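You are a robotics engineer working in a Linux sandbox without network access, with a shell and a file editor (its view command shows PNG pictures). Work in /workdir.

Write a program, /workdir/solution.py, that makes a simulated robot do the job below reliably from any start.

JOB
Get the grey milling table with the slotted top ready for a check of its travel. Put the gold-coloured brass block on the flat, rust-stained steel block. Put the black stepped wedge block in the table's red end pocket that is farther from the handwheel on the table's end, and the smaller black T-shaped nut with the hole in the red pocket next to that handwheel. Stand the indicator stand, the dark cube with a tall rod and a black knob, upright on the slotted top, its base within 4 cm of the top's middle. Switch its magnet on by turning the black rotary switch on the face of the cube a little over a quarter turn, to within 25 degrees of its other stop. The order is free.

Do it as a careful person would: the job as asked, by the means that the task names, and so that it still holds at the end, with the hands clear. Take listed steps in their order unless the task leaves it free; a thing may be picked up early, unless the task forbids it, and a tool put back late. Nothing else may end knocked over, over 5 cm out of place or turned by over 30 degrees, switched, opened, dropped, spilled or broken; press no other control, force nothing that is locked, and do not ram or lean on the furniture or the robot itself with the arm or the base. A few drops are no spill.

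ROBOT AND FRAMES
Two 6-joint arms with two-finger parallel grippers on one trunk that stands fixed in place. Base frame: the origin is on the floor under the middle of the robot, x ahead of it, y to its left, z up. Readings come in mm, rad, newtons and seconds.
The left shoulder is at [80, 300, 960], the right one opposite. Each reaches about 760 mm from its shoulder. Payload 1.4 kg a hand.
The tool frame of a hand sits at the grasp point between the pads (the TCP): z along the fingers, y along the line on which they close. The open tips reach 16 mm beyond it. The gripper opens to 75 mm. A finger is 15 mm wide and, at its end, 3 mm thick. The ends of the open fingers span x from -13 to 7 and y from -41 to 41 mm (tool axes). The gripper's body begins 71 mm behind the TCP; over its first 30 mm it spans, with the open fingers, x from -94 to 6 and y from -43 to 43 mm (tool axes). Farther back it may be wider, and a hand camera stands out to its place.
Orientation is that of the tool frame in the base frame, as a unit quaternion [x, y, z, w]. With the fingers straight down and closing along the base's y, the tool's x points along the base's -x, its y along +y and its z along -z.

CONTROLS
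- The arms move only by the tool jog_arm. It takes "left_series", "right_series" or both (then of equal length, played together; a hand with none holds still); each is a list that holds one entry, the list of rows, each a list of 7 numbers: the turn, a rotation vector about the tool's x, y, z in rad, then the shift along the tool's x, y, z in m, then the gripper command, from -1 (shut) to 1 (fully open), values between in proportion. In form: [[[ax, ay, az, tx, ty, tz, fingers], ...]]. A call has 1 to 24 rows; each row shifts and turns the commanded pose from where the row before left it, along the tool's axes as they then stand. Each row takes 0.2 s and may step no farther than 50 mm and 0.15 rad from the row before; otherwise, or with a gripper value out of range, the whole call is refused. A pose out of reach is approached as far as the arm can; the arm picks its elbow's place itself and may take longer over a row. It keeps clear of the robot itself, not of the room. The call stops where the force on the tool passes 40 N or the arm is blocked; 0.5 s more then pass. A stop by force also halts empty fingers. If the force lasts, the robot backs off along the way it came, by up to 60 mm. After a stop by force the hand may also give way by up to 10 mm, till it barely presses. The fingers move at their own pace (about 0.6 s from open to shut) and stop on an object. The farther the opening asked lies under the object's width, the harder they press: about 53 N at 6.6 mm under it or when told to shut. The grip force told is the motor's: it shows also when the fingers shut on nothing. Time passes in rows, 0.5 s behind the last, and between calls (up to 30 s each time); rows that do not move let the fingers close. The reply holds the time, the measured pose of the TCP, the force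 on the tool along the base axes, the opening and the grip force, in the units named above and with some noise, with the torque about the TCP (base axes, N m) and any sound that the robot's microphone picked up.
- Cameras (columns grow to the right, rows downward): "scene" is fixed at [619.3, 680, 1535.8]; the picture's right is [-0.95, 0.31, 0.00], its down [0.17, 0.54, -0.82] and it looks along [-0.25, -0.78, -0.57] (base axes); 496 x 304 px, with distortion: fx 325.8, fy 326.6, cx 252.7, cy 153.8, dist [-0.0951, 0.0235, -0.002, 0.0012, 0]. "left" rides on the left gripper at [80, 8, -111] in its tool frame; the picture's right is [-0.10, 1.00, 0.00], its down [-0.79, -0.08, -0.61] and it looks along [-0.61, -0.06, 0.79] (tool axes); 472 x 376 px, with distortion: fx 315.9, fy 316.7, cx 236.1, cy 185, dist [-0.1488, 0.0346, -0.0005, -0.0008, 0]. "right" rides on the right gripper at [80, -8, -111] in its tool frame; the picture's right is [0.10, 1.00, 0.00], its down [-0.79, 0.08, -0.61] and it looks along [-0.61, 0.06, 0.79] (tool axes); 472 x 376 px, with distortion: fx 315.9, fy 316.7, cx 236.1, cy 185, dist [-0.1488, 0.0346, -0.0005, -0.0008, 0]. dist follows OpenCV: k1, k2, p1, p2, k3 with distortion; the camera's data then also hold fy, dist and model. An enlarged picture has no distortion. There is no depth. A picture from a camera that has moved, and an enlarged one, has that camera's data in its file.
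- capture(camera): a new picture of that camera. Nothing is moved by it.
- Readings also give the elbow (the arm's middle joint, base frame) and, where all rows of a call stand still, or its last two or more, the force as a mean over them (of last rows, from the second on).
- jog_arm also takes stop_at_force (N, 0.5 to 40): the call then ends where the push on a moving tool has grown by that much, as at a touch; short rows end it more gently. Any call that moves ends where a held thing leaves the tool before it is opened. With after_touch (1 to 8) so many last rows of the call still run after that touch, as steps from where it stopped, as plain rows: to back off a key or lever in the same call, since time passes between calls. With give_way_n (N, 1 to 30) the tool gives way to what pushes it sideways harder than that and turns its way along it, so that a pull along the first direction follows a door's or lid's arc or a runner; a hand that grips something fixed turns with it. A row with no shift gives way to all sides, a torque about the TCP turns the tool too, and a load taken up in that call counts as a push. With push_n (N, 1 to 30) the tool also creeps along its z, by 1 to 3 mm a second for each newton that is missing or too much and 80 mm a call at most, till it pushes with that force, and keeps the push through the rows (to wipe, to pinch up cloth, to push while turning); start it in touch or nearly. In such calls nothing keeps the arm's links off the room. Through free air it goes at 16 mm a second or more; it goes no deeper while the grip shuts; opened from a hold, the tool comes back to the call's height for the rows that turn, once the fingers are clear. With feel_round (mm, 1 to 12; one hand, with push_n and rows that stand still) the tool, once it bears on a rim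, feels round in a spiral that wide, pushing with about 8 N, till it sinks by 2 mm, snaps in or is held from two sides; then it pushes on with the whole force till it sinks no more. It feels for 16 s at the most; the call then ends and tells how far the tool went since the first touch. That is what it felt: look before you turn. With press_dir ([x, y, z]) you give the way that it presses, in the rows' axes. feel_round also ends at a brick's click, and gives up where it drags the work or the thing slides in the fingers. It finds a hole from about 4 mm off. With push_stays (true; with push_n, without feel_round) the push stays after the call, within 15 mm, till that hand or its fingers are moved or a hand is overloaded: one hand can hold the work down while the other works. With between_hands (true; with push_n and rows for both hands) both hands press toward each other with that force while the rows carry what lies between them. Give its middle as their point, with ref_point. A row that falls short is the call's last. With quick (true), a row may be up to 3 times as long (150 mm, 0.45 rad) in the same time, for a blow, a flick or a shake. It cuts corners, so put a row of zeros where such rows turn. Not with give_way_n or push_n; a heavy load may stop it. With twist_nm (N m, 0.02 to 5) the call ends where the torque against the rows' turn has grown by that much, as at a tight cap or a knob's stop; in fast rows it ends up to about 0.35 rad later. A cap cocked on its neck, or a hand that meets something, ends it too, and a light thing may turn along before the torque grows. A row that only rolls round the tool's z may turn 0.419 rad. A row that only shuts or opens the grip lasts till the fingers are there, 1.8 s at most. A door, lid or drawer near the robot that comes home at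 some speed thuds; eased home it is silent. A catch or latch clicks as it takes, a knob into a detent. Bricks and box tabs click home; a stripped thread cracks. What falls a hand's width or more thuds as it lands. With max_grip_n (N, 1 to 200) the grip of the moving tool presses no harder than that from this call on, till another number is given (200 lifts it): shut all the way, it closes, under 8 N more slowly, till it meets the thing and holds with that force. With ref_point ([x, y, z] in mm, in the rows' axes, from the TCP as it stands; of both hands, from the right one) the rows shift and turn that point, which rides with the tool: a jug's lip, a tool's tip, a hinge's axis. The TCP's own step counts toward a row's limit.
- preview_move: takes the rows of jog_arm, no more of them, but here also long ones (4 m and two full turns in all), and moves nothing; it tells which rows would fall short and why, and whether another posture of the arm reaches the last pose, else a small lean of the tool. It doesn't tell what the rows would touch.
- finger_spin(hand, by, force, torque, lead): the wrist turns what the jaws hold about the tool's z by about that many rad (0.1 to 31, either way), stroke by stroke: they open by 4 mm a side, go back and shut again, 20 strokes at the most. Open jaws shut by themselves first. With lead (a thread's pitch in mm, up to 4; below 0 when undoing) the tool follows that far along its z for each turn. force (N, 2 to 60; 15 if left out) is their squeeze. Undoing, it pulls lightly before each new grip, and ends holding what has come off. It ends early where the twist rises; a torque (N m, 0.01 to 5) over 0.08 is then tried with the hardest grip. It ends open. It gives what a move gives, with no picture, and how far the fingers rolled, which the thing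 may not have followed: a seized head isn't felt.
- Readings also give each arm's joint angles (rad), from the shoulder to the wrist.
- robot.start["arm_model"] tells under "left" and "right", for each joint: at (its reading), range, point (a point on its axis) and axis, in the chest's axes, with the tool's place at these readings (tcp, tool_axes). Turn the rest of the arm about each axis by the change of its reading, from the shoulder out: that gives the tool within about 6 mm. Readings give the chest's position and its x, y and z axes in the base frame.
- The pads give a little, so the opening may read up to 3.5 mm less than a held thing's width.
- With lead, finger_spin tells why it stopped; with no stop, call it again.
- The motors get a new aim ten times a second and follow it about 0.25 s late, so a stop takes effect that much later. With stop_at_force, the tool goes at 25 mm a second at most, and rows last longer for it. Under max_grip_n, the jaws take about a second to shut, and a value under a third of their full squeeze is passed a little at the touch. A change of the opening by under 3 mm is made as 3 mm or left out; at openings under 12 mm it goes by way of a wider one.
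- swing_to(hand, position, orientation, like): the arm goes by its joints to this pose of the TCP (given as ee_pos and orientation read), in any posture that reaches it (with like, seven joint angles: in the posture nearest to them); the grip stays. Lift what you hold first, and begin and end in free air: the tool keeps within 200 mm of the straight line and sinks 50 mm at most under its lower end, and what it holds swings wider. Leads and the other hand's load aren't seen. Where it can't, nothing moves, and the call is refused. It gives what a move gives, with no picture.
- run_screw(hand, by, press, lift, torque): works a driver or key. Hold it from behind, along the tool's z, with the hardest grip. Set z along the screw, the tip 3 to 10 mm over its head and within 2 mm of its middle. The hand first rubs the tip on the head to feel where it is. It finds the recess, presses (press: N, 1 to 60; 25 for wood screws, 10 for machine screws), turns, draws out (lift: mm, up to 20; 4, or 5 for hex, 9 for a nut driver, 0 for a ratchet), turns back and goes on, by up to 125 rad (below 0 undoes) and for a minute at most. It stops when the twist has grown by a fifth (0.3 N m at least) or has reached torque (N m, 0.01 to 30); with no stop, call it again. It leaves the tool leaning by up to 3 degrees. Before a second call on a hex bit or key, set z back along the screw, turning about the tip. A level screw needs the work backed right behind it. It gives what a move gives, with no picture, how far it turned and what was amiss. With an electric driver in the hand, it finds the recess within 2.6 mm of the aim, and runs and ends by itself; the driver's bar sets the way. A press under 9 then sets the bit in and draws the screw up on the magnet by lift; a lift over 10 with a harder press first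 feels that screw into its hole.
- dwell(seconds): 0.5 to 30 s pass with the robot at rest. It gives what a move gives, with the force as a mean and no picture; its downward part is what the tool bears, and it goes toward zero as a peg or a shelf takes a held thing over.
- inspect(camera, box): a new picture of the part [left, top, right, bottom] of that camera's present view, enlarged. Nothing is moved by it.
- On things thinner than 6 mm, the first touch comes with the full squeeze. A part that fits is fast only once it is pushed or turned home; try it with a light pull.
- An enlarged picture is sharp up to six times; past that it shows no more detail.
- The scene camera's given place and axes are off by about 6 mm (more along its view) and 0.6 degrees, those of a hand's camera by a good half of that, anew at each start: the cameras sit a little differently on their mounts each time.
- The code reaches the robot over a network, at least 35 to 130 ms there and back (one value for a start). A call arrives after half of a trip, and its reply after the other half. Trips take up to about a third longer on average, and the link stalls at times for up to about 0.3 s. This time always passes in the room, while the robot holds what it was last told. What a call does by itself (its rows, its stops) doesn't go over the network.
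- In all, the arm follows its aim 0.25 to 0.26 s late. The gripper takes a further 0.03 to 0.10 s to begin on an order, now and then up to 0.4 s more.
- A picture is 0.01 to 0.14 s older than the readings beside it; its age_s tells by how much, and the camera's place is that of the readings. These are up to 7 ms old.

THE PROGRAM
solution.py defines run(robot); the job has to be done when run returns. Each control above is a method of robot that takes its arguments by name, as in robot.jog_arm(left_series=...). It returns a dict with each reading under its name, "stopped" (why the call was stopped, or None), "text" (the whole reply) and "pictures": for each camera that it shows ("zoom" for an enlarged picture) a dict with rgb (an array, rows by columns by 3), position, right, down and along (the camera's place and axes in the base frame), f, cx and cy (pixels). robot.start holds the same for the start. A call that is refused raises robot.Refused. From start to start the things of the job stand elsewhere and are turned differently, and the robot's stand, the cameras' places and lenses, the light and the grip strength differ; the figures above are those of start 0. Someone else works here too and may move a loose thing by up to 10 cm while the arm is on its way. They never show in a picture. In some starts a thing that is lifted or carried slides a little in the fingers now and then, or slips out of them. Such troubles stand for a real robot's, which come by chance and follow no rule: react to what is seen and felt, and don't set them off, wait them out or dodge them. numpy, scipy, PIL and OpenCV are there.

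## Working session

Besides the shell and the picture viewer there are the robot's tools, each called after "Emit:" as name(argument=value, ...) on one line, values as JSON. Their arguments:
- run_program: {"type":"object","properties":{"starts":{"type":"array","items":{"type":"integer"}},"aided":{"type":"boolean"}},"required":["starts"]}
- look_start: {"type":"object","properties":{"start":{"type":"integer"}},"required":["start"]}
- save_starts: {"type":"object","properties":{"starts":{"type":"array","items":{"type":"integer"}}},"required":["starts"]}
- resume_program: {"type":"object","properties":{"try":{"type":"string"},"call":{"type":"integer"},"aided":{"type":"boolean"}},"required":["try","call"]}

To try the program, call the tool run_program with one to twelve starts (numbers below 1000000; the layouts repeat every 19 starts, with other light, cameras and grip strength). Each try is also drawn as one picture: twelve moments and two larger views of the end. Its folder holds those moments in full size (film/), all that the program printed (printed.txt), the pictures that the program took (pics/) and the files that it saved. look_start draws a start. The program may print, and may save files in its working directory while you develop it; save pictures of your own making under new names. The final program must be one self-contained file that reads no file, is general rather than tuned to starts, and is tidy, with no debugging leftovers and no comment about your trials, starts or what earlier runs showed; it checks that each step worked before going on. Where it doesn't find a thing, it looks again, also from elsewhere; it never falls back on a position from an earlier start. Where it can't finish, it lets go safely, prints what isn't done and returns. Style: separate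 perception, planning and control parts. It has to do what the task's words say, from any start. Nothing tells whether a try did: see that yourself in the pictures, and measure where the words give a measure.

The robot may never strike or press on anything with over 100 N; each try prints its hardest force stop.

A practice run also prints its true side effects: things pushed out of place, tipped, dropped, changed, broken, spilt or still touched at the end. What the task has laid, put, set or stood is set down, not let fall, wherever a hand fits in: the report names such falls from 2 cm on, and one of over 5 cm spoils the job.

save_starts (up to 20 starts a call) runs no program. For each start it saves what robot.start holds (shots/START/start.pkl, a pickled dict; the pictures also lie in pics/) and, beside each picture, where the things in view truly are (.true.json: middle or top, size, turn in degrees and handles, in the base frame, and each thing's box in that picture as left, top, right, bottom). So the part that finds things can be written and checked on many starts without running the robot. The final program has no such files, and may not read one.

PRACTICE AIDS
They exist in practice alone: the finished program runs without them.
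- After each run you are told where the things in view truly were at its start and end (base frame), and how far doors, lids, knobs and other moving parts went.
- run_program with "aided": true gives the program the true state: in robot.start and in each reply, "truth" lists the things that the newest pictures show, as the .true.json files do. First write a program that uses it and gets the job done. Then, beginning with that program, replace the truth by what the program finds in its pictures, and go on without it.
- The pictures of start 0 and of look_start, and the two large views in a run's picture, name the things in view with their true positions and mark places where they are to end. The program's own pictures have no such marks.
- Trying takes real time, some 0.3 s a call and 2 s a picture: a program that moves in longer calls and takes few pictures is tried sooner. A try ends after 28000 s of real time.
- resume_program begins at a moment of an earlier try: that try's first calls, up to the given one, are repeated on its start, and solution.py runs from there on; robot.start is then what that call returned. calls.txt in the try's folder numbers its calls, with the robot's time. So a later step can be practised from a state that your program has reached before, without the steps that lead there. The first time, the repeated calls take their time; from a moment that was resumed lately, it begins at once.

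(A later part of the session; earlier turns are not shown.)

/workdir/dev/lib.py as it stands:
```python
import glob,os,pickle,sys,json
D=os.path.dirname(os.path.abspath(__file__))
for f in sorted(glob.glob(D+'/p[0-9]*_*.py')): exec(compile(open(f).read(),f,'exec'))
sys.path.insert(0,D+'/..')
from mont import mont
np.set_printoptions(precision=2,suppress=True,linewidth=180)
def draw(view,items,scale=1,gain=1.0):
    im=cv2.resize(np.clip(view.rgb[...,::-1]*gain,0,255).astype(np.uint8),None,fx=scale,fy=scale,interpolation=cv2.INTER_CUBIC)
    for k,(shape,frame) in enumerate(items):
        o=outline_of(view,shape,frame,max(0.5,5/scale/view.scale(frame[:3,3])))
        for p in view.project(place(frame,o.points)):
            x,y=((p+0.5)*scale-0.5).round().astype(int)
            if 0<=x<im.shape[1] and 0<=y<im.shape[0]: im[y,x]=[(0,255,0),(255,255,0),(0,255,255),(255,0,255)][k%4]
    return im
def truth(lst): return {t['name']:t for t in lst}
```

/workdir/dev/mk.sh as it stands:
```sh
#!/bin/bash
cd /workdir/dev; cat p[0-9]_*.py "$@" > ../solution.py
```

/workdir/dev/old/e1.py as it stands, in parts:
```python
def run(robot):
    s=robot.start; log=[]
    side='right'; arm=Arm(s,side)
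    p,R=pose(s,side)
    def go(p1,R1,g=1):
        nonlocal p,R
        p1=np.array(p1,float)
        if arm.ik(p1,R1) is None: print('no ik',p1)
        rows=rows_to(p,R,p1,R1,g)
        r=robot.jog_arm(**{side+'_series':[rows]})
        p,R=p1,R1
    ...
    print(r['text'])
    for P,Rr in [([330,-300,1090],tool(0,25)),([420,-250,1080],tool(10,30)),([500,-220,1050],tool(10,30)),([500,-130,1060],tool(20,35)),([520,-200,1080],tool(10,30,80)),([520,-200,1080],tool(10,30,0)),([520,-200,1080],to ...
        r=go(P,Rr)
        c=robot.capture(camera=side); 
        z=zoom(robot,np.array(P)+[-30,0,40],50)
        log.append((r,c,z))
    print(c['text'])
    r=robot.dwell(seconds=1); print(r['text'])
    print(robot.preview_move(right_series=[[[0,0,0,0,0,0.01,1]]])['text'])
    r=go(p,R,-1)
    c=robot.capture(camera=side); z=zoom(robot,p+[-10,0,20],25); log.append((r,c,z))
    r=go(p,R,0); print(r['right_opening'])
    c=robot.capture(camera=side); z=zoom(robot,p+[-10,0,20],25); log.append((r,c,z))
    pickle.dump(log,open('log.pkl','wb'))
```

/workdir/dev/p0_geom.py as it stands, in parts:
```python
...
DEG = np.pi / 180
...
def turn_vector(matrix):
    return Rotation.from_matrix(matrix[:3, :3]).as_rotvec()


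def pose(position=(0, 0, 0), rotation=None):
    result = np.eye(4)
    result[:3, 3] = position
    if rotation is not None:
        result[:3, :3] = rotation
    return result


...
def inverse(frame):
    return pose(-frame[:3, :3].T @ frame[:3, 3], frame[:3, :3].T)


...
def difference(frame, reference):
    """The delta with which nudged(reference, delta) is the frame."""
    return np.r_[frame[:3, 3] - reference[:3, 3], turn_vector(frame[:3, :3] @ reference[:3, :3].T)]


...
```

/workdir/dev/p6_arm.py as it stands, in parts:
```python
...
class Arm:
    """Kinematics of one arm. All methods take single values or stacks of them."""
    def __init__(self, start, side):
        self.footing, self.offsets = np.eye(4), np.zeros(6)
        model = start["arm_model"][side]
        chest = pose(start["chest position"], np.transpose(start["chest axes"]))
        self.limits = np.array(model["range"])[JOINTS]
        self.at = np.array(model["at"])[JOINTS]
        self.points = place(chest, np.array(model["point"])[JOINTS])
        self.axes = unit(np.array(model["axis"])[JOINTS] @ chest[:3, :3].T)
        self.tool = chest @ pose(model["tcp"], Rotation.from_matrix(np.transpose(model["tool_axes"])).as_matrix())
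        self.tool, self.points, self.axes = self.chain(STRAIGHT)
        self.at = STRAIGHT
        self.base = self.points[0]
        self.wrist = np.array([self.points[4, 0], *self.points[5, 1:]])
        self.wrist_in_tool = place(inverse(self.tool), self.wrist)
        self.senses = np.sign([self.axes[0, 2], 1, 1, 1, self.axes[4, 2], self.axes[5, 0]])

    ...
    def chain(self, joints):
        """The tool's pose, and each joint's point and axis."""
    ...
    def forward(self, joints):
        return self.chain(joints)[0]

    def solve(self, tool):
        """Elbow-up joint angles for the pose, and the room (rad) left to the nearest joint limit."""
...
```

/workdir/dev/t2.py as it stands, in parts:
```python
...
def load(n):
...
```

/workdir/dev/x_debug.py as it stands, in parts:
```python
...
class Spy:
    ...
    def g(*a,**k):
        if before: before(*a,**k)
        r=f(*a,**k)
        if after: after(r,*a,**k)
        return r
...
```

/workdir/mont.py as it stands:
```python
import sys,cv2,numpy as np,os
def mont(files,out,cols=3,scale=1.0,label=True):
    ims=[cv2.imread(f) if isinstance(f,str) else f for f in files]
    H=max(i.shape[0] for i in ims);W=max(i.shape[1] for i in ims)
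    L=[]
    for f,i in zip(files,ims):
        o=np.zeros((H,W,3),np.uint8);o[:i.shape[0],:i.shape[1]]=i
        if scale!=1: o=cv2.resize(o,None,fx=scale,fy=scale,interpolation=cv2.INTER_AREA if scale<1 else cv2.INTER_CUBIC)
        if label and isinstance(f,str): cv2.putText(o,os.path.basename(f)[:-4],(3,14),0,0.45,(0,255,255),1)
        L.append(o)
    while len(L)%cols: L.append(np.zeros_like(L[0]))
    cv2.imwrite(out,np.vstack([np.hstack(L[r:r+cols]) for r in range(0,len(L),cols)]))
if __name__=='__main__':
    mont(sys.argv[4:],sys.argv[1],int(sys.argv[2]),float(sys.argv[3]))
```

```bash
cd /workdir/dev; cat > u22.py <<'E'
from lib import *
run,lo,hi=sys.argv[1],int(sys.argv[2]),int(sys.argv[3])
n=int(run.split('start')[1])%19
start=pickle.load(open(f'../shots/{n}/start.pkl','rb'))
D=pickle.load(open(f'../runs/{run}/data.pkl','rb'))
np.set_printoptions(suppress=True,linewidth=220,formatter={'float':lambda v:'%5.1f'%v})
for d in D:
    if not lo<=d['call']<=hi: continue
    arm=Arm(start,d['side'])
    q=arm.solve(d['reading'])[0]; c=arm.solve(d['commands'][-1])[0]; df=difference(d['commands'][-1],d['reading'])
    print('%3d %2d'%(d['call'],len(d['commands'])),'q',(q/DEG).round().astype(int),'lag',((c-q)/DEG),'sag',(d['sag']/DEG)[1:],'gap',df[:3],'%.0f %.1f'%(np.linalg.norm(df[:3]),np.linalg.norm(df[3:])/DEG),'F',np.array(d['F']),'T',np.round(d['T'],1))
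E
python3 u22.py 011_start6 98 119; python3 u22.py 011_start4 139 143; sed -n '104,112p' ../runs/011_start6/calls.txt | cut -c1-300; ls ../runs/011_start6 | grep -v -E '^[dz][0-9]'
```

```text
 98  1 q [ 26  13  97   5 143  21] lag [  0.2   0.2  -0.4  -0.0  -0.1  -0.7] sag [  0.0   0.0   0.0   0.0   0.0] gap [  0.8  -1.9   1.7] 3 0.6 F [ -4.3   2.4  -1.3] T [ -0.0  -0.0   0.0]
 99  1 q [ 26  13  97   5 143  21] lag [  0.1   0.1  -0.4  -0.0  -0.2  -0.5] sag [  0.0   0.0   0.0   0.0   0.0] gap [  0.9  -1.7   1.5] 2 0.5 F [ -1.4   0.4   0.1] T [  0.0   0.1   0.2]
100  9 q [ 26  13  97   6 143  21] lag [  0.1  -2.0  -1.9  -5.9   1.8  -0.5] sag [ -2.1  -1.8  -5.6   2.1  -0.1] gap [  7.1  -0.8  47.0] 48 9.5 F [ -2.4   1.4  -7.6] T [ -0.1  -0.2   0.0]
101  5 q [ 26  13  94  13 142  21] lag [  0.1  -3.2  -4.4  -7.3   3.1  -0.9] sag [ -2.1  -1.8  -5.6   2.1  -0.1] gap [  9.1   2.0  78.8] 79 14.5 F [ -5.3   4.7 -14.1] T [ -0.1  -0.3   0.1]
102  1 q [ 26  13  94  13 142  21] lag [  0.2  -3.5  -5.5  -8.8   4.2  -1.1] sag [ -2.1  -1.8  -5.6   2.1  -0.1] gap [  9.4   3.3  94.1] 95 17.3 F [ -2.2   1.1 -14.0] T [ -0.1  -0.2   0.1]
103  1 q [ 26  13  93  13 142  21] lag [  0.2  -3.7  -5.1 -10.4   5.0  -0.8] sag [ -2.1  -1.8  -5.6   2.1  -0.1] gap [  8.3   4.9  98.3] 99 19.1 F [ -5.3   4.9 -17.3] T [ -0.2  -0.1  -0.0]
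104  1 q [ 26  13  93  13 142  21] lag [ -0.1  -4.0  -5.0 -11.1   5.0  -0.7] sag [ -2.1  -1.8  -5.6   2.1  -0.1] gap [  7.9   7.5 102.1] 103 20.1 F [ -2.4   2.0 -14.9] T [ -0.1   0.1  -0.1]
107  1 q [38 31 48 29 89 -2] lag [ -0.0   0.1  -0.3   0.3  -0.1  -0.1] sag [ -2.6  -2.0  -7.8   0.0  -0.1] gap [ -0.1   0.0   0.1] 0 0.2 F [  1.9  -1.3   0.7] T [  0.1   0.2  -0.1]
108  5 q [ 41  30  50  28 100   2] lag [  0.3  -3.0  -4.6 -10.1   0.5   0.5] sag [ -2.7  -2.1  -8.4   0.3  -0.1] gap [ -3.2  -0.5 106.5] 107 17.8 F [ -8.1   7.3 -18.9] T [ -0.2  -0.3  -0.0]
110  1 q [ 41  31  48  29 100   2] lag [  0.3  -2.7  -4.6 -12.1   0.1   0.5] sag [ -2.7  -2.1  -8.4   0.3  -0.1] gap [ -1.3  -3.1 111.6] 112 19.5 F [ -8.6   9.7 -18.4] T [ -0.1  -0.2   0.0]
112  1 q [41 32 48 30 99  2] lag [  0.0  -0.2   0.3  -0.3   0.0  -0.1] sag [ -2.6  -2.0  -7.7   0.3  -0.0] gap [ -0.2   0.1   0.5] 1 0.2 F [  1.6  -1.5   0.8] T [  0.0   0.2  -0.1]
113  5 q [41 31 49 28 99  2] lag [  0.1  -3.4  -3.9 -10.5   1.0  -0.8] sag [ -2.7  -2.1  -8.4   0.3  -0.1] gap [ -1.5   4.2 107.2] 107 17.8 F [ -3.6   3.2 -15.0] T [ -0.3  -0.2  -0.0]
114  2 q [41 31 48 29 99  2] lag [  0.1  -3.8  -3.0 -11.4   0.9  -0.9] sag [ -2.7  -2.1  -8.4   0.3  -0.1] gap [ -1.1   4.3 107.1] 107 18.1 F [ -4.7   6.3 -16.9] T [ -0.3  -0.2  -0.0]
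117  1 q [41 31 48 29 99  3] lag [ -0.0  -0.1   0.0   0.0  -0.2  -0.0] sag [ -2.6  -2.0  -7.7   0.3  -0.0] gap [ -0.2   0.1   0.3] 0 0.2 F [  1.1  -0.9   0.6] T [ -0.0   0.2  -0.0]
118  5 q [ 41  31  48  29 100   2] lag [ -0.1  -3.7  -3.3 -11.0   0.5  -0.6] sag [ -2.7  -2.1  -8.4   0.3  -0.1] gap [ -0.9   4.8 107.2] 107 18.0 F [ -4.6   4.7 -16.6] T [ -0.3  -0.1   0.1]
139  1 q [ 45  19  93 -10  77  -7] lag [  0.1   0.8  -0.5  -0.7   0.4   0.7] sag [  0.0   0.0   0.0   0.0   0.0] gap [  2.8   2.9  -1.0] 4 0.8 F [ -6.2  -5.2  -1.9] T [  0.0  -0.0   0.0]
140  1 q [ 45  19  93 -10  77  -6] lag [  0.1   0.8  -0.4  -0.3   0.3   0.4] sag [  0.0   0.0   0.0   0.0   0.0] gap [  1.9   2.5  -3.3] 5 0.4 F [ -0.7  -2.3   0.4] T [  0.1   0.1   0.1]
142  1 q [ 45  19  93 -10  77  -6] lag [  0.0   0.0   0.0   0.0   0.0   0.0] sag [ -2.6  -2.2  -9.0  -0.2  -0.5] gap [  0.0   0.0   0.0] 0 0.0 F [  0.8   0.5  -0.1] T [  0.1   0.1  -0.0]
104 203.4 s jog_arm
105 209.9 s jog_arm
106 212.4 s jog_arm
107 213.1 s jog_arm
108 215.2 s jog_arm
109 215.3 s capture
110 217.0 s jog_arm
111 218.3 s jog_arm
112 219.1 s jog_arm
calls.txt
data.pkl
film
film.png
log.txt
pics
printed.txt
solution.py
table.pkl
```

```bash
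cd /workdir/dev; cat > x_exp1.py <<'E'

np.set_printoptions(suppress=True,linewidth=220,formatter={'float':lambda v:'%5.1f'%v})
def run(robot):
    print([k for k in robot.start if 'left_' not in k and 'right_' not in k])
    st=dict(robot.start); st.update({k:v for k,v in EXTRA.items() if k not in st})
    side='left'; arm=Arm(st,side); S={}
    def read(r):
        S['pose']=pose(r[side+'_ee_pos'],Rotation.from_quat(r[side+'_orientation']).as_matrix()); S['r']=r
    read(st); S['cmd']=S['pose']; q0=arm.solve(S['pose'])[0]; P0=S['pose']
    lead=np.array([0,-2.1,-2.2,-5.6,2.3,-0.1])*DEG/8
    def send(qs,tag):
        rows=[]
        for q in qs:
            c=arm.forward(q); step=inverse(S['cmd'])@c; rows.append([*turn_vector(step).tolist(),*(step[:3,3]/1000).tolist(),-1.0]); S['cmd']=c
        t0=S['r']['time_s']; r=robot.jog_arm(left_series=[rows]); read(r); q=arm.solve(S['pose'])[0]
        print(tag,len(rows),'dt %.1f'%(r['time_s']-t0),'up',difference(S['pose'],P0)[:3],'lag',(qs[-1]-q)/DEG,'gap %.0f'%np.linalg.norm(difference(S['cmd'],S['pose'])[:3]),'Fz %.1f'%r[side+'_contact_force'][2],(r['stopped'] or '')[:50])
        if r['stopped']: S['cmd']=S['pose']
        return not r['stopped']
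    for w in range(2,21,2):
        if not send([q0+lead*w],'A%d'%w): break
    else:
        for n in (1,2,4,8,16):
            if not send([q0+lead*20]*n,'still'): break
        else: send([q0+lead*w for w in np.linspace(20,0,12)],'down')
    for top,n in ((6,24),(8,24),(10,24),(12,24)):
        if send([q0+lead*min(w,1)*top for w in np.arange(1,n+1)/3],'B%d'%top): send([q0+lead*top*w for w in (.66,.33,0)],'down')
    for top,n in ((20,4),(20,8),(20,16),(20,24)):
        if send([q0+lead*top*w for w in np.arange(1,n+1)/n],'C%d'%top): send([q0+lead*top*w for w in np.linspace(1,0,7)[1:]],'down')
E
python3 - <<'E'
import pickle
s=pickle.load(open('/workdir/shots/6/start.pkl','rb'))
import json
ex={k:s[k] for k in ('arm_model','chest position','chest axes')}
open('/workdir/dev/x_extra6.py','w').write('\nEXTRA='+repr(json.loads(json.dumps(ex,default=lambda a:a.tolist())))+'\n')
E
./mk.sh x_extra6.py x_exp1.py
```

```text
(no output)
```

Emit:
resume_program(try="011_start6", call=99)

```text
start 6: the program ran to its end; ended at 263 s after 32 calls; force stops 0; side effects: mag stand is still touched; picture: runs/012_start6/film.png
truly, at the start (base frame, mm): brass block middle [470.0, 15.0, 990.0], turned -75.0 degrees; steel block middle [452.0, 308.0, 890.0], turned 118.0 degrees; step block middle [504.0, -39.0, 992.0], turned -49.0 degrees; left red pocket top [529.0, 119.0, 961.0], turned -90.0 degrees; T-slot nut middle [563.0, -184.0, 984.0], turned -88.0 degrees; right red pocket top [529.0, -269.0, 961.0], turned -90.0 degrees; magnetic indicator stand middle [541.0, 196.0, 992.0], turned -61.0 degrees; slotted table top top [529.0, -78.0, 977.0], turned -90.0 degrees; right wing screw middle [428.0, -116.0, 946.0], turned to 0.0 degrees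 (shut 0.0, open 180.0); end handwheel middle [528.0, -353.0, 954.0], turned to 0.5 degrees (shut 0.0, open 360.0); front handwheel middle [361.0, -64.0, 911.0], turned to -2.8 degrees (shut 0.0, open 360.0); front handwheel grip middle [318.0, -34.0, 898.0], turned to -0.9 degrees (shut 0.0, open 360.0); stand arm middle [551.0, 206.0, 985.0], turned to -0.0 degrees (shut 0.0, open 360.0); stand clamp middle [541.0, 196.0, 1012.0], slid to -0.0 (shut -10.0, open 75.0); cross slide table middle [507.0, -70.0, 905.0], turned -90.0 degrees; clamp knob middle [557.0, 172.0, 1012.0], turned to 180.0 degrees (shut 0.0, open 180.0)
truly, at the end (base frame, mm): brass block middle [452.0, 308.0, 912.0], turned -136.0 degrees; steel block middle [452.0, 308.0, 890.0], turned 118.0 degrees; step block middle [529.0, 118.0, 976.0], turned 0.0 degrees; T-slot nut middle [480.0, -270.0, 968.0], turned -20.0 degrees; right red pocket top [529.0, -269.0, 961.0], turned -90.0 degrees; magnetic indicator stand middle [539.0, 194.0, 993.0], turned -62.0 degrees; slotted table top top [529.0, -78.0, 977.0], turned -90.0 degrees; stand clamp middle [539.0, 194.0, 1012.0], slid to -0.3 (shut -10.0, open 75.0); clamp knob middle [554.0, 169.0, 1012.0], turned to 180.0 degrees (shut 0.0, open 180.0); stand arm middle [549.0, 203.0, 985.0], turned to 0.0 degrees (shut 0.0, open 360.0); left wing screw middle [428.0, -26.0, 946.0], turned to 0.0 degrees (shut 0.0, open 180.0); saddle middle [528.0, -70.0, 931.0], slid to -0.0 (shut -25.0, open 75.0); slotted table middle [529.0, -87.0, 960.0], slid to -0.0 (shut -95.0, open 115.0); grinder switch middle [786.0, 275.0, 905.0], turned to -12.0 degrees (shut -12.0, open 12.0); cross slide table middle [507.0, -70.0, 905.0], turned -90.0 degrees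; short clamp bolt middle [742.0, 16.0, 891.0], turned 77.0 degrees
truly, parts that move: right wing screw turns from 0 (shut) to 180 (open) degrees: 0 at the start, 0 to 0 on the way, 0 at the end; end handwheel turns from 0 (shut) to 360 (open) degrees: 0.5 at the start, 0.5 to 0.5 on the way, 0.5 at the end; front handwheel turns from 0 (shut) to 360 (open) degrees: -2.8 at the start, -2.8 to -2.8 on the way, -2.8 at the end; front handwheel grip turns from 0 (shut) to 360 (open) degrees: -0.9 at the start, -0.9 to -0.9 on the way, -0.9 at the end; stand arm turns from 0 (shut) to 360 (open) degrees: -0 at the start, -0 to -0 on the way, 0 at the end; stand clamp slides from -10 (shut) to 75 (open) mm: -0 at the start, -0.3 to -0 on the way, -0.3 at the end; clamp knob turns from 0 (shut) to 180 (open) degrees: 180 at the start, 180 to 180 on the way, 180 at the end; slotted table slides from -95 (shut) to 115 (open) mm: -0 at the start, -0 to -0 on the way, -0 at the end
   0.3] gap 72 Fz -8.4 
A14 1 dt 0.8 up [  0.0   0.7   3.5] lag [  0.0  -3.4  -3.6  -9.8   3.9   0.0] gap 85 Fz -13.6 
A16 1 dt 0.8 up [ -0.1   1.3   4.1] lag [  0.1  -4.0  -4.0 -11.4   4.4  -0.1] gap 97 Fz -15.9 
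A18 1 dt 0.7 up [  1.7   0.5   9.6] lag [  0.1  -4.5  -3.9 -12.6   4.9  -0.2] gap 104 Fz -18.1 
A20 1 dt 0.8 up [  4.1   0.1  14.5] lag [  0.1  -4.9  -4.5 -12.3   5.2   0.4] gap 111 Fz -14.4 
still 1 dt 0.8 up [  4.3   0.5  14.6] lag [  0.1  -4.9  -4.5 -12.2   5.2   0.5] gap 111 Fz -15.8 
still 2 dt 1.0 up [  4.3   0.5  14.7] lag [  0.1  -4.9  -4.5 -12.3   5.2   0.5] gap 111 Fz -15.1 
still 4 dt 1.3 up [  4.4   0.4  15.0] lag [  0.1  -5.0  -4.3 -12.5   5.2   0.3] gap 111 Fz -15.5 
still 8 dt 2.2 up [  4.4   0.6  15.4] lag [  0.2  -4.9  -4.3 -12.5   5.3   0.3] gap 110 Fz -15.8 
still 16 dt 3.8 up [  4.6   0.5  16.1] lag [  0.1  -4.9  -4.3 -12.3   5.2   0.4] gap 110 Fz -15.2 
down 12 dt 3.0 up [ -0.7  -0.6   0.5] lag [ -0.2  -0.2   0.6  -0.9  -0.1   0.5] gap 1 Fz 3.3 
B6 24 dt 5.4 up [ -0.8   0.0   2.0] lag [ -0.1  -1.6  -1.0  -5.1   1.6   0.5] gap 36 Fz -4.3 
down 3 dt 1.1 up [ -1.0  -0.8   0.6] lag [ -0.2  -0.1   0.6  -1.1  -0.2   0.4] gap 1 Fz 3.3 
B8 24 dt 5.4 up [ -1.0   0.2   2.3] lag [ -0.2  -2.1  -1.6  -6.4   1.7   0.3] gap 48 Fz -5.6 
down 3 dt 1.2 up [ -0.8   0.5   0.2] lag [ -0.1  -0.1   0.5  -0.8  -0.3   0.4] gap 1 Fz 2.7 
B10 24 dt 5.4 up [ -0.9   1.5   2.9] lag [ -0.0  -2.6  -2.2  -7.8   2.4   0.2] gap 60 Fz -7.6 
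down 3 dt 1.4 up [ -0.5   0.6   0.2] lag [ -0.1  -0.2   0.4  -0.5  -0.4   0.6] gap 1 Fz -0.3 
B12 24 dt 5.3 up [ -0.9   0.5   3.4] lag [ -0.2  -3.1  -2.8  -8.8   2.7   0.3] gap 72 Fz -9.2 
down 3 dt 1.2 up [ -1.2  -0.9   0.3] lag [ -0.3  -0.0   0.1  -0.2  -0.4   0.6] gap 2 Fz 0.8 
C20 4 dt 1.4 up [  3.9  -0.3  15.1] lag [ -0.1  -5.0  -4.6 -11.8   4.7   0.6] gap 111 Fz -17.8 
down 6 dt 1.8 up [ -1.0   0.1   0.6] lag [ -0.1   0.0   0.3  -0.6  -0.2   0.6] gap 1 Fz 3.5 
C20 8 dt 2.1 up [  3.9   0.4  15.1] lag [  0.0  -5.0  -4.1 -12.9   5.0   0.1] gap 111 Fz -18.4 
down 6 dt 1.8 up [  0.8  -0.9   0.6] lag [ -0.1  -0.4   0.8  -0.8   0.1   0.7] gap 1 Fz 3.4 
C20 16 dt 3.8 up [  4.0  -1.8  17.6] lag [ -0.3  -5.0  -3.9 -12.6   4.7   0.3] gap 108 Fz -14.6 
down 6 dt 1.8 up [ -1.2  -0.4   0.4] lag [ -0.1   0.0   0.3  -0.7   0.0   0.8] gap 1 Fz 2.1 
C20 24 dt 5.3 up [  3.8  -1.0  16.2] lag [ -0.1  -4.9  -4.2 -12.6   5.1   0.2] gap 110 Fz -16.3 
down 6 dt 1.8 up [ -0.8  -0.9   0.5] lag [ -0.1  -0.0   0.4  -0.8   0.2   0.6] gap 1 Fz 3.8
```

```bash
cd /workdir/dev; python3 - <<'E'
import pickle,json
s=pickle.load(open('/workdir/shots/4/start.pkl','rb'))
ex={k:s[k] for k in ('arm_model','chest position','chest axes')}
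open('/workdir/dev/x_extra4.py','w').write('\nEXTRA='+repr(json.loads(json.dumps(ex,default=lambda a:a.tolist())))+'\n')
import numpy as np
print(np.degrees(s['arm_model']['right']['range']).round())
t=open('x_exp1.py').read().replace("side='left'","side='right'").replace('left_series','right_series').replace('[0,-2.1,-2.2,-5.6,2.3,-0.1]','[0,-2.6,-2.5,-8.5,-0.2,-0.4]')
t=t[:t.index("    for w in range(2,21,2)")]+'''    for w in range(2,17,1):
        if not send([q0+lead*w],'A%d'%w): print(S['r']['text']); break
        if S['pose'][2,3]-P0[2,3]>15: send([q0+lead*w for w in np.linspace(w,0,8)],'down'); break
    for top,n in ((8,9),(8,4),(10,24),(12,4),(14,5)):
        if send([q0+lead*top*w for w in np.arange(1,n+1)/n],'C%d'%top): send([q0+lead*top*w for w in np.linspace(1,0,7)[1:]],'down')
'''
open('x_exp2.py','w').write(t)
E
./mk.sh x_extra4.py x_exp2.py; head -3 ../runs/012_start6/printed.txt | cut -c1-400
```

```text
[[-148.  173.]
 [ -88.  118.]
 [   0.    0.]
 [   2.  175.]
 [ -88.   88.]
 [   2.  178.]
 [-118.  118.]]
['stopped', 'text', 'time_s', "left joints allow a turn about the tool's z of", 'chest position', 'chest axes', 'pictures', 'arm_model']
A2 1 dt 0.9 up [ -0.2   0.3   0.8] lag [  0.0  -0.4  -0.5  -1.5   0.6  -0.0] gap 12 Fz -0.5 
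A4 1 dt 0.8 up [  0.4   2.0   1.2] lag [  0.2  -1.0  -0.9  -3.0   1.2   0.0] gap 24 Fz -2.5 
```

Emit:
resume_program(try="011_start4", call=140)

```text
start 4: the program ran to its end; ended at 309 s after 11 calls; force stops 0; side effects: mag stand is still touched; picture: runs/013_start4/film.png
truly, at the start (base frame, mm): brass block middle [430.0, -104.0, 990.0], turned 86.0 degrees; steel block middle [351.0, 53.0, 890.0], turned -6.0 degrees; step block middle [506.0, -203.0, 992.0], turned 120.0 degrees; left red pocket top [479.0, -31.0, 961.0], turned -90.0 degrees; T-slot nut middle [546.0, -299.0, 984.0], turned 143.0 degrees; right red pocket top [478.0, -419.0, 961.0], turned -90.0 degrees; magnetic indicator stand middle [453.0, 121.0, 992.0], turned -102.0 degrees; slotted table top top [478.0, -228.0, 977.0], turned -90.0 degrees; magnet switch middle [418.0, 128.0, 906.0], turned to 0.0 degrees (shut 0.0, open 100.0); stand clamp middle [453.0, 121.0, 1012.0], slid to -0.0 (shut -10.0, open 75.0); right wing screw middle [377.0, -266.0, 946.0], turned to -0.0 degrees (shut 0.0, open 180.0); stand arm middle [467.0, 122.0, 985.0], turned to -0.0 degrees (shut 0.0, open 360.0); end handwheel middle [478.0, -503.0, 954.0], turned to 0.6 degrees (shut 0.0, open 360.0); clamp knob middle [449.0, 92.0, 1012.0], turned to 180.0 degrees (shut 0.0, open 180.0); front handwheel middle [311.0, -214.0, 911.0], turned to -2.1 degrees (shut 0.0, open 360.0); end handwheel grip middle [496.0, -547.0, 927.0], turned to 0.1 degrees (shut 0.0, open 360.0)
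truly, at the end (base frame, mm): brass block middle [351.0, 54.0, 912.0], turned 98.0 degrees; steel block middle [351.0, 53.0, 890.0], turned -6.0 degrees; step block middle [478.0, -32.0, 976.0], turned -179.0 degrees; left red pocket top [479.0, -31.0, 961.0], turned -90.0 degrees; T-slot nut middle [481.0, -422.0, 968.0], turned 180.0 degrees; right red pocket top [478.0, -419.0, 961.0], turned -90.0 degrees; magnetic indicator stand middle [453.0, 121.0, 993.0], turned -102.0 degrees; slotted table top top [478.0, -228.0, 977.0], turned -90.0 degrees; magnet switch middle [418.0, 128.0, 906.0], turned to 0.0 degrees (shut 0.0, open 100.0); stand clamp middle [453.0, 121.0, 1012.0], slid to -0.1 (shut -10.0, open 75.0); clamp knob middle [449.0, 92.0, 1012.0], turned to 180.0 degrees (shut 0.0, open 180.0); stand arm middle [466.0, 122.0, 985.0], turned to 0.0 degrees (shut 0.0, open 360.0); left wing screw middle [377.0, -176.0, 946.0], turned to 0.0 degrees (shut 0.0, open 180.0); saddle middle [478.0, -220.0, 931.0], slid to -0.0 (shut -25.0, open 75.0); small plastic bag middle [756.0, -9.0, 883.0]; slotted table middle [478.0, -237.0, 960.0], slid to -0.0 (shut -95.0, open 115.0)
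truly, parts that move: magnet switch turns from 0 (shut) to 100 (open) degrees: 0 at the start, 0 to 0 on the way, 0 at the end; stand clamp slides from -10 (shut) to 75 (open) mm: -0 at the start, -0.1 to -0 on the way, -0.1 at the end; right wing screw turns from 0 (shut) to 180 (open) degrees: -0 at the start, -0 to -0 on the way, 0 at the end; stand arm turns from 0 (shut) to 360 (open) degrees: -0 at the start, -0 to -0 on the way, 0 at the end; end handwheel turns from 0 (shut) to 360 (open) degrees: 0.6 at the start, 0.6 to 0.6 on the way, 0.6 at the end; clamp knob turns from 0 (shut) to 180 (open) degrees: 180 at the start, 180 to 180 on the way, 180 at the end; front handwheel turns from 0 (shut) to 360 (open) degrees: -2.1 at the start, -2.1 to -2.1 on the way, -2.1 at the end; end handwheel grip turns from 0 (shut) to 360 (open) degrees: 0.1 at the start, 0.1 to 0.1 on the way, 0.1 at the end
['stopped', 'text', 'time_s', "right joints allow a turn about the tool's z of", 'chest position', 'chest axes', 'pictures', 'arm_model']
A2 1 dt 0.8 up [  0.5   0.0   1.1] lag [  0.0  -0.6  -0.6  -1.9  -0.1  -0.1] gap 19 Fz -0.1 
A3 1 dt 0.9 up [  0.5   0.1   1.4] lag [ -0.0  -1.0  -0.9  -3.1  -0.3  -0.1] gap 29 Fz -1.1 
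A4 1 dt 0.8 up [  0.9  -0.4   1.7] lag [  0.1  -1.3  -1.1  -4.2  -0.2  -0.1] gap 39 Fz -4.1 
A5 1 dt 0.8 up [  1.3  -0.7   2.0] lag [  0.1  -1.6  -1.5  -5.0  -0.2  -0.1] gap 49 Fz -3.4 
A6 1 dt 0.8 up [  1.6  -0.9   2.6] lag [  0.1  -1.9  -1.8  -6.1  -0.2  -0.2] gap 58 Fz -3.8 
A7 1 dt 1.4 up [  0.8  -0.7   0.5] lag [  0.1  -2.2  -2.2  -7.4  -0.3  -0.3] gap 71 Fz -0.7 stopped in row 1 (right hand): the arm was blocked
time_s: 294.1
left_ee_pos: [191.6, 483.3, 1045.5]
left_orientation: [-0.459, 0.865, 0.095, 0.18]
left_contact_force: [0.1, -0.6, -0.7]
left_ft_torque: [0.01, -0.01, -0.01]
left_opening: 75.0
left_gripper_force: 0.1
left_joint angles: [-0.946, -0.349, 0.0, 1.855, 1.225, 1.581, 0.028]
left_elbow: [19.0, 243.1, 1207.9]
right_ee_pos: [450.5, 128.8, 1087.9]
right_orientation: [-0.394, 0.662, 0.287, 0.569]
right_contact_force: [-0.3, -0.7, -0.7]
right_ft_torque: [0.1, 0.03, 0.04]
right_opening: 11.0
right_gripper_force: 60.1
right_joint angles: [0.777, 0.326, 0.0, 1.62, -0.182, 1.347, -0.112]
right_elbow: [135.0, -227.1, 1210.1]
right joints allow a turn about the tool's z of: [2.094, -1.92]
chest position: [0.0, -0.1, 959.9]
chest axes: [[1.0, 0.0, 0.0], [0.0, 1.0, 0.0], [0.0, 0.0, 1.0]]
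stops so far: 1
stopped in row 1 (right hand): the arm was blocked; the commanded pose is now the measured one
C8 9 dt 2.9 up [  1.0  -0.9   0.6] lag [  0.1  -2.6  -2.5  -8.5  -0.3  -0.4] gap 81 Fz -0.1 stopped in row 9 (right hand): the arm was blocked
C8 4 dt 1.9 up [  0.8  -0.7   0.6] lag [  0.1  -2.6  -2.4  -8.6  -0.4  -0.4] gap 81 Fz -0.6 stopped in row 4 (right hand): the arm was blocked
C10 24 dt 5.9 up [  0.8  -0.9   0.7] lag [  0.1  -3.2  -3.0 -10.9  -0.3  -0.5] gap 101 Fz -0.7 stopped in row 24 (right hand): the arm was blocke
C12 4 dt 2.0 up [  0.6  -0.7   0.7] lag [  0.0  -3.9  -3.5 -13.2  -0.6  -0.6] gap 122 Fz -1.6 stopped in row 4 (right hand): the arm was blocked
C14 5 dt 2.1 up [  0.7  -0.8   0.8] lag [ -0.1  -4.5  -4.1 -15.4  -0.9  -0.8] gap 142 Fz -1.9 stopped in row 5 (right hand): the arm was blocked
```

```bash
cd /workdir/dev; python3 - <<'E'
t=open('x_exp2.py').read()
t=t[:t.index("    for w in range(2,17,1)")].replace("def send(qs,tag):","def send(qs,tag,**k):").replace("[rows])","[rows],**k)").replace("    print([k for k in robot.start if 'left_' not in k and 'right_' not in k])\n","")
t=t.replace("'Fz %.1f'%r[side+'_contact_force'][2]","'F',np.array(r[side+'_contact_force'])").replace("[:50]","[8:60]").replace("(qs[-1]-q)/DEG","((qs[-1]-q)/DEG)[1:4]")
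t+='''    def ramp(top,n): return [q0+lead*top*w for w in np.arange(1,n+1)/n]
    def test(tag,top,qs,**k):
        try:
            if send(qs,tag,**k): send([q0+lead*top*w for w in np.linspace(1,0,9)[1:]],' down')
        except robot.Refused as e: print(tag,e)
        S['cmd']=S['cmd']
    test('still1',9,ramp(9,4)+[q0+lead*9])
    test('still3',9,ramp(9,4)+[q0+lead*9]*3)
    test('back',9,ramp(9,4)+[q0+lead*8.8])
    test('through',14,ramp(14,8)+[q0+lead*14]*8+ramp(14,8)[::-1][:-1]+[q0]) if 0 else send(ramp(14,6)+[q0+lead*14]*10+ramp(14,6)[::-1]+[q0],'through')
    send(ramp(19,6)+[q0+lead*19]*10+ramp(19,6)[::-1]+[q0],'through19')
    test('lift',18,ramp(18,8)+[q0+lead*18]*4)
    test('slow',9,ramp(9,4),stop_at_force=40)
    test('twist',9,ramp(9,4),twist_nm=5)
    test('quick',9,ramp(9,4),quick=True)
    for w in (4,5,6,7,8,10):
        if not send(ramp(-w,3),'press%d'%w): break
        send([q0-lead*w*x for x in (.66,.33,0)],' up')
'''
open('x_exp3.py','w').write(t)
E
./mk.sh x_extra4.py x_exp3.py
```

```text
(no output)
```

Emit:
resume_program(try="011_start4", call=140)

```text
start 4: the program ran to its end; ended at 333 s after 21 calls; force stops 0; side effects: mag stand is still touched; picture: runs/014_start4/film.png
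truly, at the start (base frame, mm): brass block middle [430.0, -104.0, 990.0], turned 86.0 degrees; steel block middle [351.0, 53.0, 890.0], turned -6.0 degrees; step block middle [506.0, -203.0, 992.0], turned 120.0 degrees; left red pocket top [479.0, -31.0, 961.0], turned -90.0 degrees; T-slot nut middle [546.0, -299.0, 984.0], turned 143.0 degrees; right red pocket top [478.0, -419.0, 961.0], turned -90.0 degrees; magnetic indicator stand middle [453.0, 121.0, 992.0], turned -102.0 degrees; slotted table top top [478.0, -228.0, 977.0], turned -90.0 degrees; magnet switch middle [418.0, 128.0, 906.0], turned to 0.0 degrees (shut 0.0, open 100.0); stand clamp middle [453.0, 121.0, 1012.0], slid to -0.0 (shut -10.0, open 75.0); right wing screw middle [377.0, -266.0, 946.0], turned to -0.0 degrees (shut 0.0, open 180.0); stand arm middle [467.0, 122.0, 985.0], turned to -0.0 degrees (shut 0.0, open 360.0); end handwheel middle [478.0, -503.0, 954.0], turned to 0.6 degrees (shut 0.0, open 360.0); clamp knob middle [449.0, 92.0, 1012.0], turned to 180.0 degrees (shut 0.0, open 180.0); front handwheel middle [311.0, -214.0, 911.0], turned to -2.1 degrees (shut 0.0, open 360.0); end handwheel grip middle [496.0, -547.0, 927.0], turned to 0.1 degrees (shut 0.0, open 360.0)
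truly, at the end (base frame, mm): brass block middle [351.0, 54.0, 912.0], turned 98.0 degrees; steel block middle [351.0, 53.0, 890.0], turned -6.0 degrees; step block middle [478.0, -32.0, 976.0], turned -179.0 degrees; left red pocket top [479.0, -31.0, 961.0], turned -90.0 degrees; T-slot nut middle [481.0, -422.0, 968.0], turned 180.0 degrees; right red pocket top [478.0, -419.0, 961.0], turned -90.0 degrees; magnetic indicator stand middle [454.0, 121.0, 992.0], turned -104.0 degrees; slotted table top top [478.0, -228.0, 977.0], turned -90.0 degrees; magnet switch middle [419.0, 129.0, 906.0], turned to 0.0 degrees (shut 0.0, open 100.0); stand clamp middle [454.0, 121.0, 1012.0], slid to -0.2 (shut -10.0, open 75.0); clamp knob middle [449.0, 92.0, 1012.0], turned to 180.0 degrees (shut 0.0, open 180.0); stand arm middle [468.0, 121.0, 985.0], turned to -0.2 degrees (shut 0.0, open 360.0); saddle middle [478.0, -220.0, 931.0], slid to -0.0 (shut -25.0, open 75.0); small plastic bag middle [756.0, -9.0, 883.0]; slotted table middle [478.0, -237.0, 960.0], slid to -0.0 (shut -95.0, open 115.0); small bench grinder middle [792.0, 96.0, 930.0], turned -90.0 degrees
truly, parts that move: magnet switch turns from 0 (shut) to 100 (open) degrees: 0 at the start, 0 to 0 on the way, 0 at the end; stand clamp slides from -10 (shut) to 75 (open) mm: -0 at the start, -0.2 to -0 on the way, -0.2 at the end; right wing screw turns from 0 (shut) to 180 (open) degrees: -0 at the start, -0 to -0 on the way, -0 at the end; stand arm turns from 0 (shut) to 360 (open) degrees: -0 at the start, -0.2 to -0 on the way, -0.2 at the end; end handwheel turns from 0 (shut) to 360 (open) degrees: 0.6 at the start, 0.6 to 0.6 on the way, 0.6 at the end; clamp knob turns from 0 (shut) to 180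 (open) degrees: 180 at the start, 180 to 180 on the way, 180 at the end; front handwheel turns from 0 (shut) to 360 (open) degrees: -2.1 at the start, -2.1 to -2.1 on the way, -2.1 at the end; end handwheel grip turns from 0 (shut) to 360 (open) degrees: 0.1 at the start, 0.1 to 0.1 on the way, 0.1 at the end
still1 5 dt 2.2 up [  0.4  -0.5   0.5] lag [ -2.9  -2.9  -9.5] gap 91 F [ -0.5  -1.0  -0.4] in row 5 (right hand): the arm was blocked; the comm
still3 7 dt 2.5 up [  0.8  -0.8   0.6] lag [ -2.9  -2.8  -9.5] gap 91 F [  0.0   0.1  -0.2] in row 7 (right hand): the arm was blocked; the comm
back 5 dt 2.3 up [  0.7  -0.7   0.6] lag [ -2.8  -2.8  -9.3] gap 89 F [ -1.1  -0.4  -0.4] in row 5 (right hand): the arm was blocked; the comm
through 23 dt 5.3 up [ -0.1  -0.3   0.7] lag [  0.1   0.1  -0.2] gap 1 F [  0.9   1.0   0.4] 
through19 23 dt 5.2 up [ -0.2  -0.6   0.5] lag [  0.1   0.2  -0.6] gap 1 F [  1.3   0.7   0.8] 
lift 12 dt 3.6 up [  0.5  -1.0   1.4] lag [ -5.7  -5.5 -19.5] gap 183 F [ -3.1  -3.6  -4.0] in row 12 (right hand): the arm was blocked; the com
slow 4 dt 4.7 up [  0.5  -1.0   0.8] lag [ -2.8  -2.8  -9.7] gap 91 F [  0.2  -0.6  -0.2] in row 4 (right hand): the arm was blocked; the comm
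twist 4 dt 2.0 up [  1.4  -1.3   0.4] lag [ -2.8  -2.8  -9.7] gap 91 F [  0.1  -0.4  -1.0] in row 4 (right hand): the arm was blocked; the comm
quick 4 dt 1.9 up [  1.5  -1.6   0.3] lag [ -2.9  -2.7  -9.9] gap 91 F [ -0.1   0.0  -1.6] in row 4 (right hand): the arm was blocked; the comm
press4 3 dt 1.2 up [  0.5  -1.0  -1.4] lag [  1.3   1.2   4.0] gap 38 F [  0.8   0.8   3.5] 
 up 3 dt 1.3 up [  0.3  -0.5   0.4] lag [  0.1   0.1  -0.2] gap 1 F [ -3.5  -4.0  -2.7] 
press5 3 dt 1.2 up [  0.1  -0.7  -1.5] lag [  1.7   1.4   5.1] gap 48 F [  4.0   3.0   4.9] 
 up 3 dt 1.2 up [  0.8  -0.8   0.2] lag [  0.0   0.1  -0.2] gap 1 F [ -3.0  -2.9  -2.0] 
press6 3 dt 1.5 up [  0.8  -1.1  -2.4] lag [  1.9   1.8   6.1] gap 57 F [ -2.4  -2.6   2.6] 
 up 3 dt 1.2 up [  1.8  -1.4  -0.2] lag [  0.0  -0.1   0.1] gap 2 F [ -3.9  -2.7  -2.9] 
press7 3 dt 1.2 up [  0.3  -0.8  -2.4] lag [  2.2   2.0   7.3] gap 67 F [ -0.1   0.2   5.9] 
 up 3 dt 1.3 up [  1.0  -0.5   0.5] lag [  0.0  -0.0   0.1] gap 1 F [  1.9   2.4   0.1] 
press8 3 dt 1.2 up [  0.6  -0.9  -3.1] lag [  2.5   2.2   8.5] gap 76 F [  1.7   1.5   6.0] 
 up 3 dt 1.2 up [  0.7  -0.2  -0.3] lag [ -0.0  -0.1   0.2] gap 1 F [ -2.1  -3.0  -1.5] 
press10 3 dt 1.2 up [ -0.7   0.2  -3.8] lag [  3.1   2.8  10.6] gap 95 F [  2.2   1.2   8.3] 
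 up 3 dt 1.3 up [  1.0  -0.4   0.4] lag [ -0.0  -0.1   0.3] gap 1 F [  0.5   0.2  -1.6]
```

```bash
cd /workdir/dev; cat > u23.py <<'E'
from lib import *
for run,calls in (('011_start6',(99,101,104,107,108,110,113,114,118)),('011_start4',(140,))):
    for d in pickle.load(open(f'../runs/{run}/data.pkl','rb')):
        if d['call'] in calls:
            a=difference(d['true'],d['reading']); g=difference(d['commands'][-1],d['true'])
            print(run,d['call'],'true-read',a[:3],a[3:]/DEG,'cmd-true',g[:3],'%.0f %.1f'%(np.linalg.norm(g[:3]),np.linalg.norm(g[3:])/DEG))
E
python3 u23.py
```

```text
011_start6 99 true-read [ 0.82 -5.18  2.07] [-0.49 -0.86  1.04] cmd-true [ 0.11  3.46 -0.54] 3 1.8
011_start6 101 true-read [ 0.9  -5.23  2.11] [-0.43 -0.87  1.08] cmd-true [ 8.23  7.19 76.73] 77 13.3
011_start6 104 true-read [ 0.87 -5.29  2.09] [-0.45 -0.86  1.07] cmd-true [ 7.   12.81 99.96] 101 19.0
011_start6 107 true-read [ 1.65 -6.32 -0.67] [-0.37  0.71  1.18] cmd-true [-1.75  6.32  0.77] 7 1.5
011_start6 108 true-read [ 1.54 -6.35 -0.57] [-0.49  0.53  1.15] cmd-true [ -4.72   5.9  107.11] 107 17.9
011_start6 110 true-read [ 1.67 -5.57 -0.83] [-0.51  0.54  1.19] cmd-true [ -2.97   2.5  112.39] 112 19.6
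011_start6 113 true-read [ 1.69 -5.58 -0.84] [-0.5   0.56  1.19] cmd-true [ -3.18   9.73 108.08] 109 17.9
011_start6 114 true-read [ 1.69 -5.58 -0.84] [-0.5   0.55  1.2 ] cmd-true [ -2.79   9.86 107.96] 108 18.2
011_start6 118 true-read [ 1.68 -5.56 -0.84] [-0.5   0.55  1.19] cmd-true [ -2.58  10.32 108.09] 109 18.1
011_start4 140 true-read [  4.32 -10.66 -21.35] [-1.03  5.17 -0.52] cmd-true [-2.4  13.14 18.07] 22 5.0
```

```bash
cd /workdir/dev; python3 - <<'E'
t=open('x_exp3.py').read()
t=t[:t.index("    test('still1'")]
t+='''    for w in np.arange(6,7.01,0.2):
        if not send(ramp(w,3) if w==6 else [q0+lead*w],'pull%.1f'%w): break
    send([q0],'zero')
    for w in np.arange(11,30,1):
        if not send(ramp(-w,4) if w==11 else [q0-lead*w],'press%d'%w): break
    else: send([q0-lead*w*x for x in np.linspace(1,0,12)],' up')
'''
open('x_exp4.py','w').write(t)
t=t.replace("side='right'","side='left'").replace('right_series','left_series').replace('[0,-2.6,-2.5,-8.5,-0.2,-0.4]','[0,-2.1,-2.0,-5.6,2.3,-0.1]')
t=t[:t.index("    for w in np.arange(6,7.01")]+'''    for w in np.arange(16,44,2):
        if not send(ramp(-w,5) if w==16 else [q0-lead*w],'press%d'%w): break
    else: send([q0-lead*w*x for x in np.linspace(1,0,12)],' up')
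'''
open('x_exp5.py','w').write(t)
E
./mk.sh x_extra4.py x_exp4.py
```

```text
(no output)
```

Emit:
resume_program(try="011_start4", call=140)

```text
start 4: the program ran to its end; ended at 294 s after 4 calls; force stops 0; side effects: mag stand is still touched; picture: runs/015_start4/film.png
truly, at the start (base frame, mm): brass block middle [430.0, -104.0, 990.0], turned 86.0 degrees; steel block middle [351.0, 53.0, 890.0], turned -6.0 degrees; step block middle [506.0, -203.0, 992.0], turned 120.0 degrees; left red pocket top [479.0, -31.0, 961.0], turned -90.0 degrees; T-slot nut middle [546.0, -299.0, 984.0], turned 143.0 degrees; right red pocket top [478.0, -419.0, 961.0], turned -90.0 degrees; magnetic indicator stand middle [453.0, 121.0, 992.0], turned -102.0 degrees; slotted table top top [478.0, -228.0, 977.0], turned -90.0 degrees; magnet switch middle [418.0, 128.0, 906.0], turned to 0.0 degrees (shut 0.0, open 100.0); stand clamp middle [453.0, 121.0, 1012.0], slid to -0.0 (shut -10.0, open 75.0); right wing screw middle [377.0, -266.0, 946.0], turned to -0.0 degrees (shut 0.0, open 180.0); stand arm middle [467.0, 122.0, 985.0], turned to -0.0 degrees (shut 0.0, open 360.0); end handwheel middle [478.0, -503.0, 954.0], turned to 0.6 degrees (shut 0.0, open 360.0); clamp knob middle [449.0, 92.0, 1012.0], turned to 180.0 degrees (shut 0.0, open 180.0); front handwheel middle [311.0, -214.0, 911.0], turned to -2.1 degrees (shut 0.0, open 360.0); end handwheel grip middle [496.0, -547.0, 927.0], turned to 0.1 degrees (shut 0.0, open 360.0)
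truly, at the end (base frame, mm): brass block middle [351.0, 54.0, 912.0], turned 98.0 degrees; steel block middle [351.0, 53.0, 890.0], turned -6.0 degrees; step block middle [478.0, -32.0, 976.0], turned -179.0 degrees; left red pocket top [479.0, -31.0, 961.0], turned -90.0 degrees; T-slot nut middle [481.0, -422.0, 968.0], turned 180.0 degrees; right red pocket top [478.0, -419.0, 961.0], turned -90.0 degrees; magnetic indicator stand middle [453.0, 121.0, 993.0], turned -102.0 degrees; slotted table top top [478.0, -228.0, 977.0], turned -90.0 degrees; magnet switch middle [418.0, 128.0, 906.0], turned to 0.0 degrees (shut 0.0, open 100.0); stand clamp middle [453.0, 121.0, 1012.0], slid to -0.0 (shut -10.0, open 75.0); clamp knob middle [449.0, 92.0, 1012.0], turned to 180.0 degrees (shut 0.0, open 180.0); stand arm middle [467.0, 122.0, 985.0], turned to 0.0 degrees (shut 0.0, open 360.0); left wing screw middle [377.0, -176.0, 946.0], turned to 0.0 degrees (shut 0.0, open 180.0); saddle middle [478.0, -220.0, 931.0], slid to -0.0 (shut -25.0, open 75.0); small plastic bag middle [756.0, -9.0, 883.0]; slotted table middle [478.0, -237.0, 960.0], slid to -0.0 (shut -95.0, open 115.0)
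truly, parts that move: magnet switch turns from 0 (shut) to 100 (open) degrees: 0 at the start, 0 to 0 on the way, 0 at the end; stand clamp slides from -10 (shut) to 75 (open) mm: -0 at the start, -0 to -0 on the way, -0 at the end; right wing screw turns from 0 (shut) to 180 (open) degrees: -0 at the start, -0 to -0 on the way, -0 at the end; stand arm turns from 0 (shut) to 360 (open) degrees: -0 at the start, -0 to -0 on the way, 0 at the end; end handwheel turns from 0 (shut) to 360 (open) degrees: 0.6 at the start, 0.6 to 0.6 on the way, 0.6 at the end; clamp knob turns from 0 (shut) to 180 (open) degrees: 180 at the start, 180 to 180 on the way, 180 at the end; front handwheel turns from 0 (shut) to 360 (open) degrees: -2.1 at the start, -2.1 to -2.1 on the way, -2.1 at the end; end handwheel grip turns from 0 (shut) to 360 (open) degrees: 0.1 at the start, 0.1 to 0.1 on the way, 0.1 at the end
pull6.0 3 dt 1.8 up [  0.5  -0.5   0.4] lag [ -1.9  -1.9  -6.3] gap 60 F [ -0.4  -1.0   0.0] in row 3 (right hand): the arm was blocked; the comm
zero 1 dt 0.8 up [  0.0   0.0   0.4] lag [  0.1  -0.1   0.1] gap 0 F [  0.8  -1.8  -0.4] 
press11 4 dt 1.4 up [ -1.6   0.4  -4.5] lag [  3.4   3.2  11.4] gap 103 F [  3.3   2.2   8.6] 
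press12 1 dt 1.4 up [  0.0  -0.1   0.0] lag [  4.0   3.5  13.1] gap 117 F [ -0.1   0.2   1.8] in row 1 (right hand): the arm was blocked; the comm
```

```bash
cd /workdir/dev; cat > u24.py <<'E'
from lib import *
np.set_printoptions(suppress=True,linewidth=220,formatter={'float':lambda v:'%6.2f'%v})
for run,calls in (('011_start6',(100,101,102,103,104,108,110,113,114,118)),):
    start=pickle.load(open('../shots/6/start.pkl','rb'))
    for d in pickle.load(open(f'../runs/{run}/data.pkl','rb')):
        if d['call'] in calls:
            arm=Arm(start,d['side']); q=arm.solve(d['reading'])[0]; c=arm.solve(d['commands'][-1])[0]
            tool,pts,ax=arm.chain(q); lev=(tool[:3,3]-pts)/1000
            tau=(ax*(np.cross(lev,np.array(d['F']))+np.array(d['T']))).sum(1)
            print(d['call'],'tau',tau[1:5],'lag',((c-q)/DEG)[1:5],'K',(-tau/(c-q))[1:5],'lever',(ax*np.cross(lev,Z)).sum(1)[1:5])
print(arm.points, arm.tool[:3,3])
E
python3 u24.py
```

```text
100 tau [  2.99   3.24   1.25  -0.06] lag [ -2.00  -1.87  -5.91   1.76] K [ 85.76  98.92  12.12   1.83] lever [ -0.46  -0.40  -0.15   0.05]
101 tau [  5.32   6.22   2.56   0.18] lag [ -3.20  -4.36  -7.28   3.14] K [ 95.28  81.65  20.18  -3.30] lever [ -0.45  -0.39  -0.14   0.06]
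102 tau [  5.87   5.65   2.09  -0.53] lag [ -3.49  -5.47  -8.75   4.25] K [ 96.32  59.22  13.69   7.10] lever [ -0.46  -0.39  -0.14   0.06]
103 tau [  6.91   7.65   3.21  -0.16] lag [ -3.75  -5.05 -10.39   5.02] K [105.75  86.78  17.72   1.79] lever [ -0.46  -0.40  -0.14   0.06]
104 tau [  6.44   6.33   2.54  -0.60] lag [ -4.04  -4.95 -11.06   5.00] K [ 91.41  73.20  13.15   6.92] lever [ -0.46  -0.40  -0.14   0.06]
108 tau [  8.25   8.23   4.95   0.14] lag [ -2.98  -4.62 -10.14   0.46] K [158.76 101.98  27.99 -17.74] lever [ -0.58  -0.44  -0.21   0.01]
110 tau [  7.75   8.12   5.22   0.49] lag [ -2.69  -4.62 -12.06   0.10] K [165.14 100.59  24.81 -289.95] lever [ -0.58  -0.44  -0.21   0.01]
113 tau [  7.31   6.38   3.41  -0.08] lag [ -3.45  -3.91 -10.52   0.97] K [121.53  93.46  18.58   4.47] lever [ -0.58  -0.44  -0.21   0.01]
114 tau [  7.80   7.22   4.14   0.24] lag [ -3.82  -2.99 -11.38   0.86] K [116.90 138.22  20.83 -16.32] lever [ -0.58  -0.44  -0.21   0.01]
118 tau [  7.90   7.12   3.98   0.12] lag [ -3.71  -3.34 -11.02   0.45] K [121.99 122.27  20.68 -14.76] lever [ -0.58  -0.44  -0.21   0.01]
[[ 60.00 299.80 919.20]
 [ 80.00 299.80 960.10]
 [ 80.04 299.83 1224.07]
 [325.04 299.79 1284.09]
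 [399.08 299.79 1323.51]
 [434.34 299.84 1284.07]] [565.30 299.85 1240.03]
```

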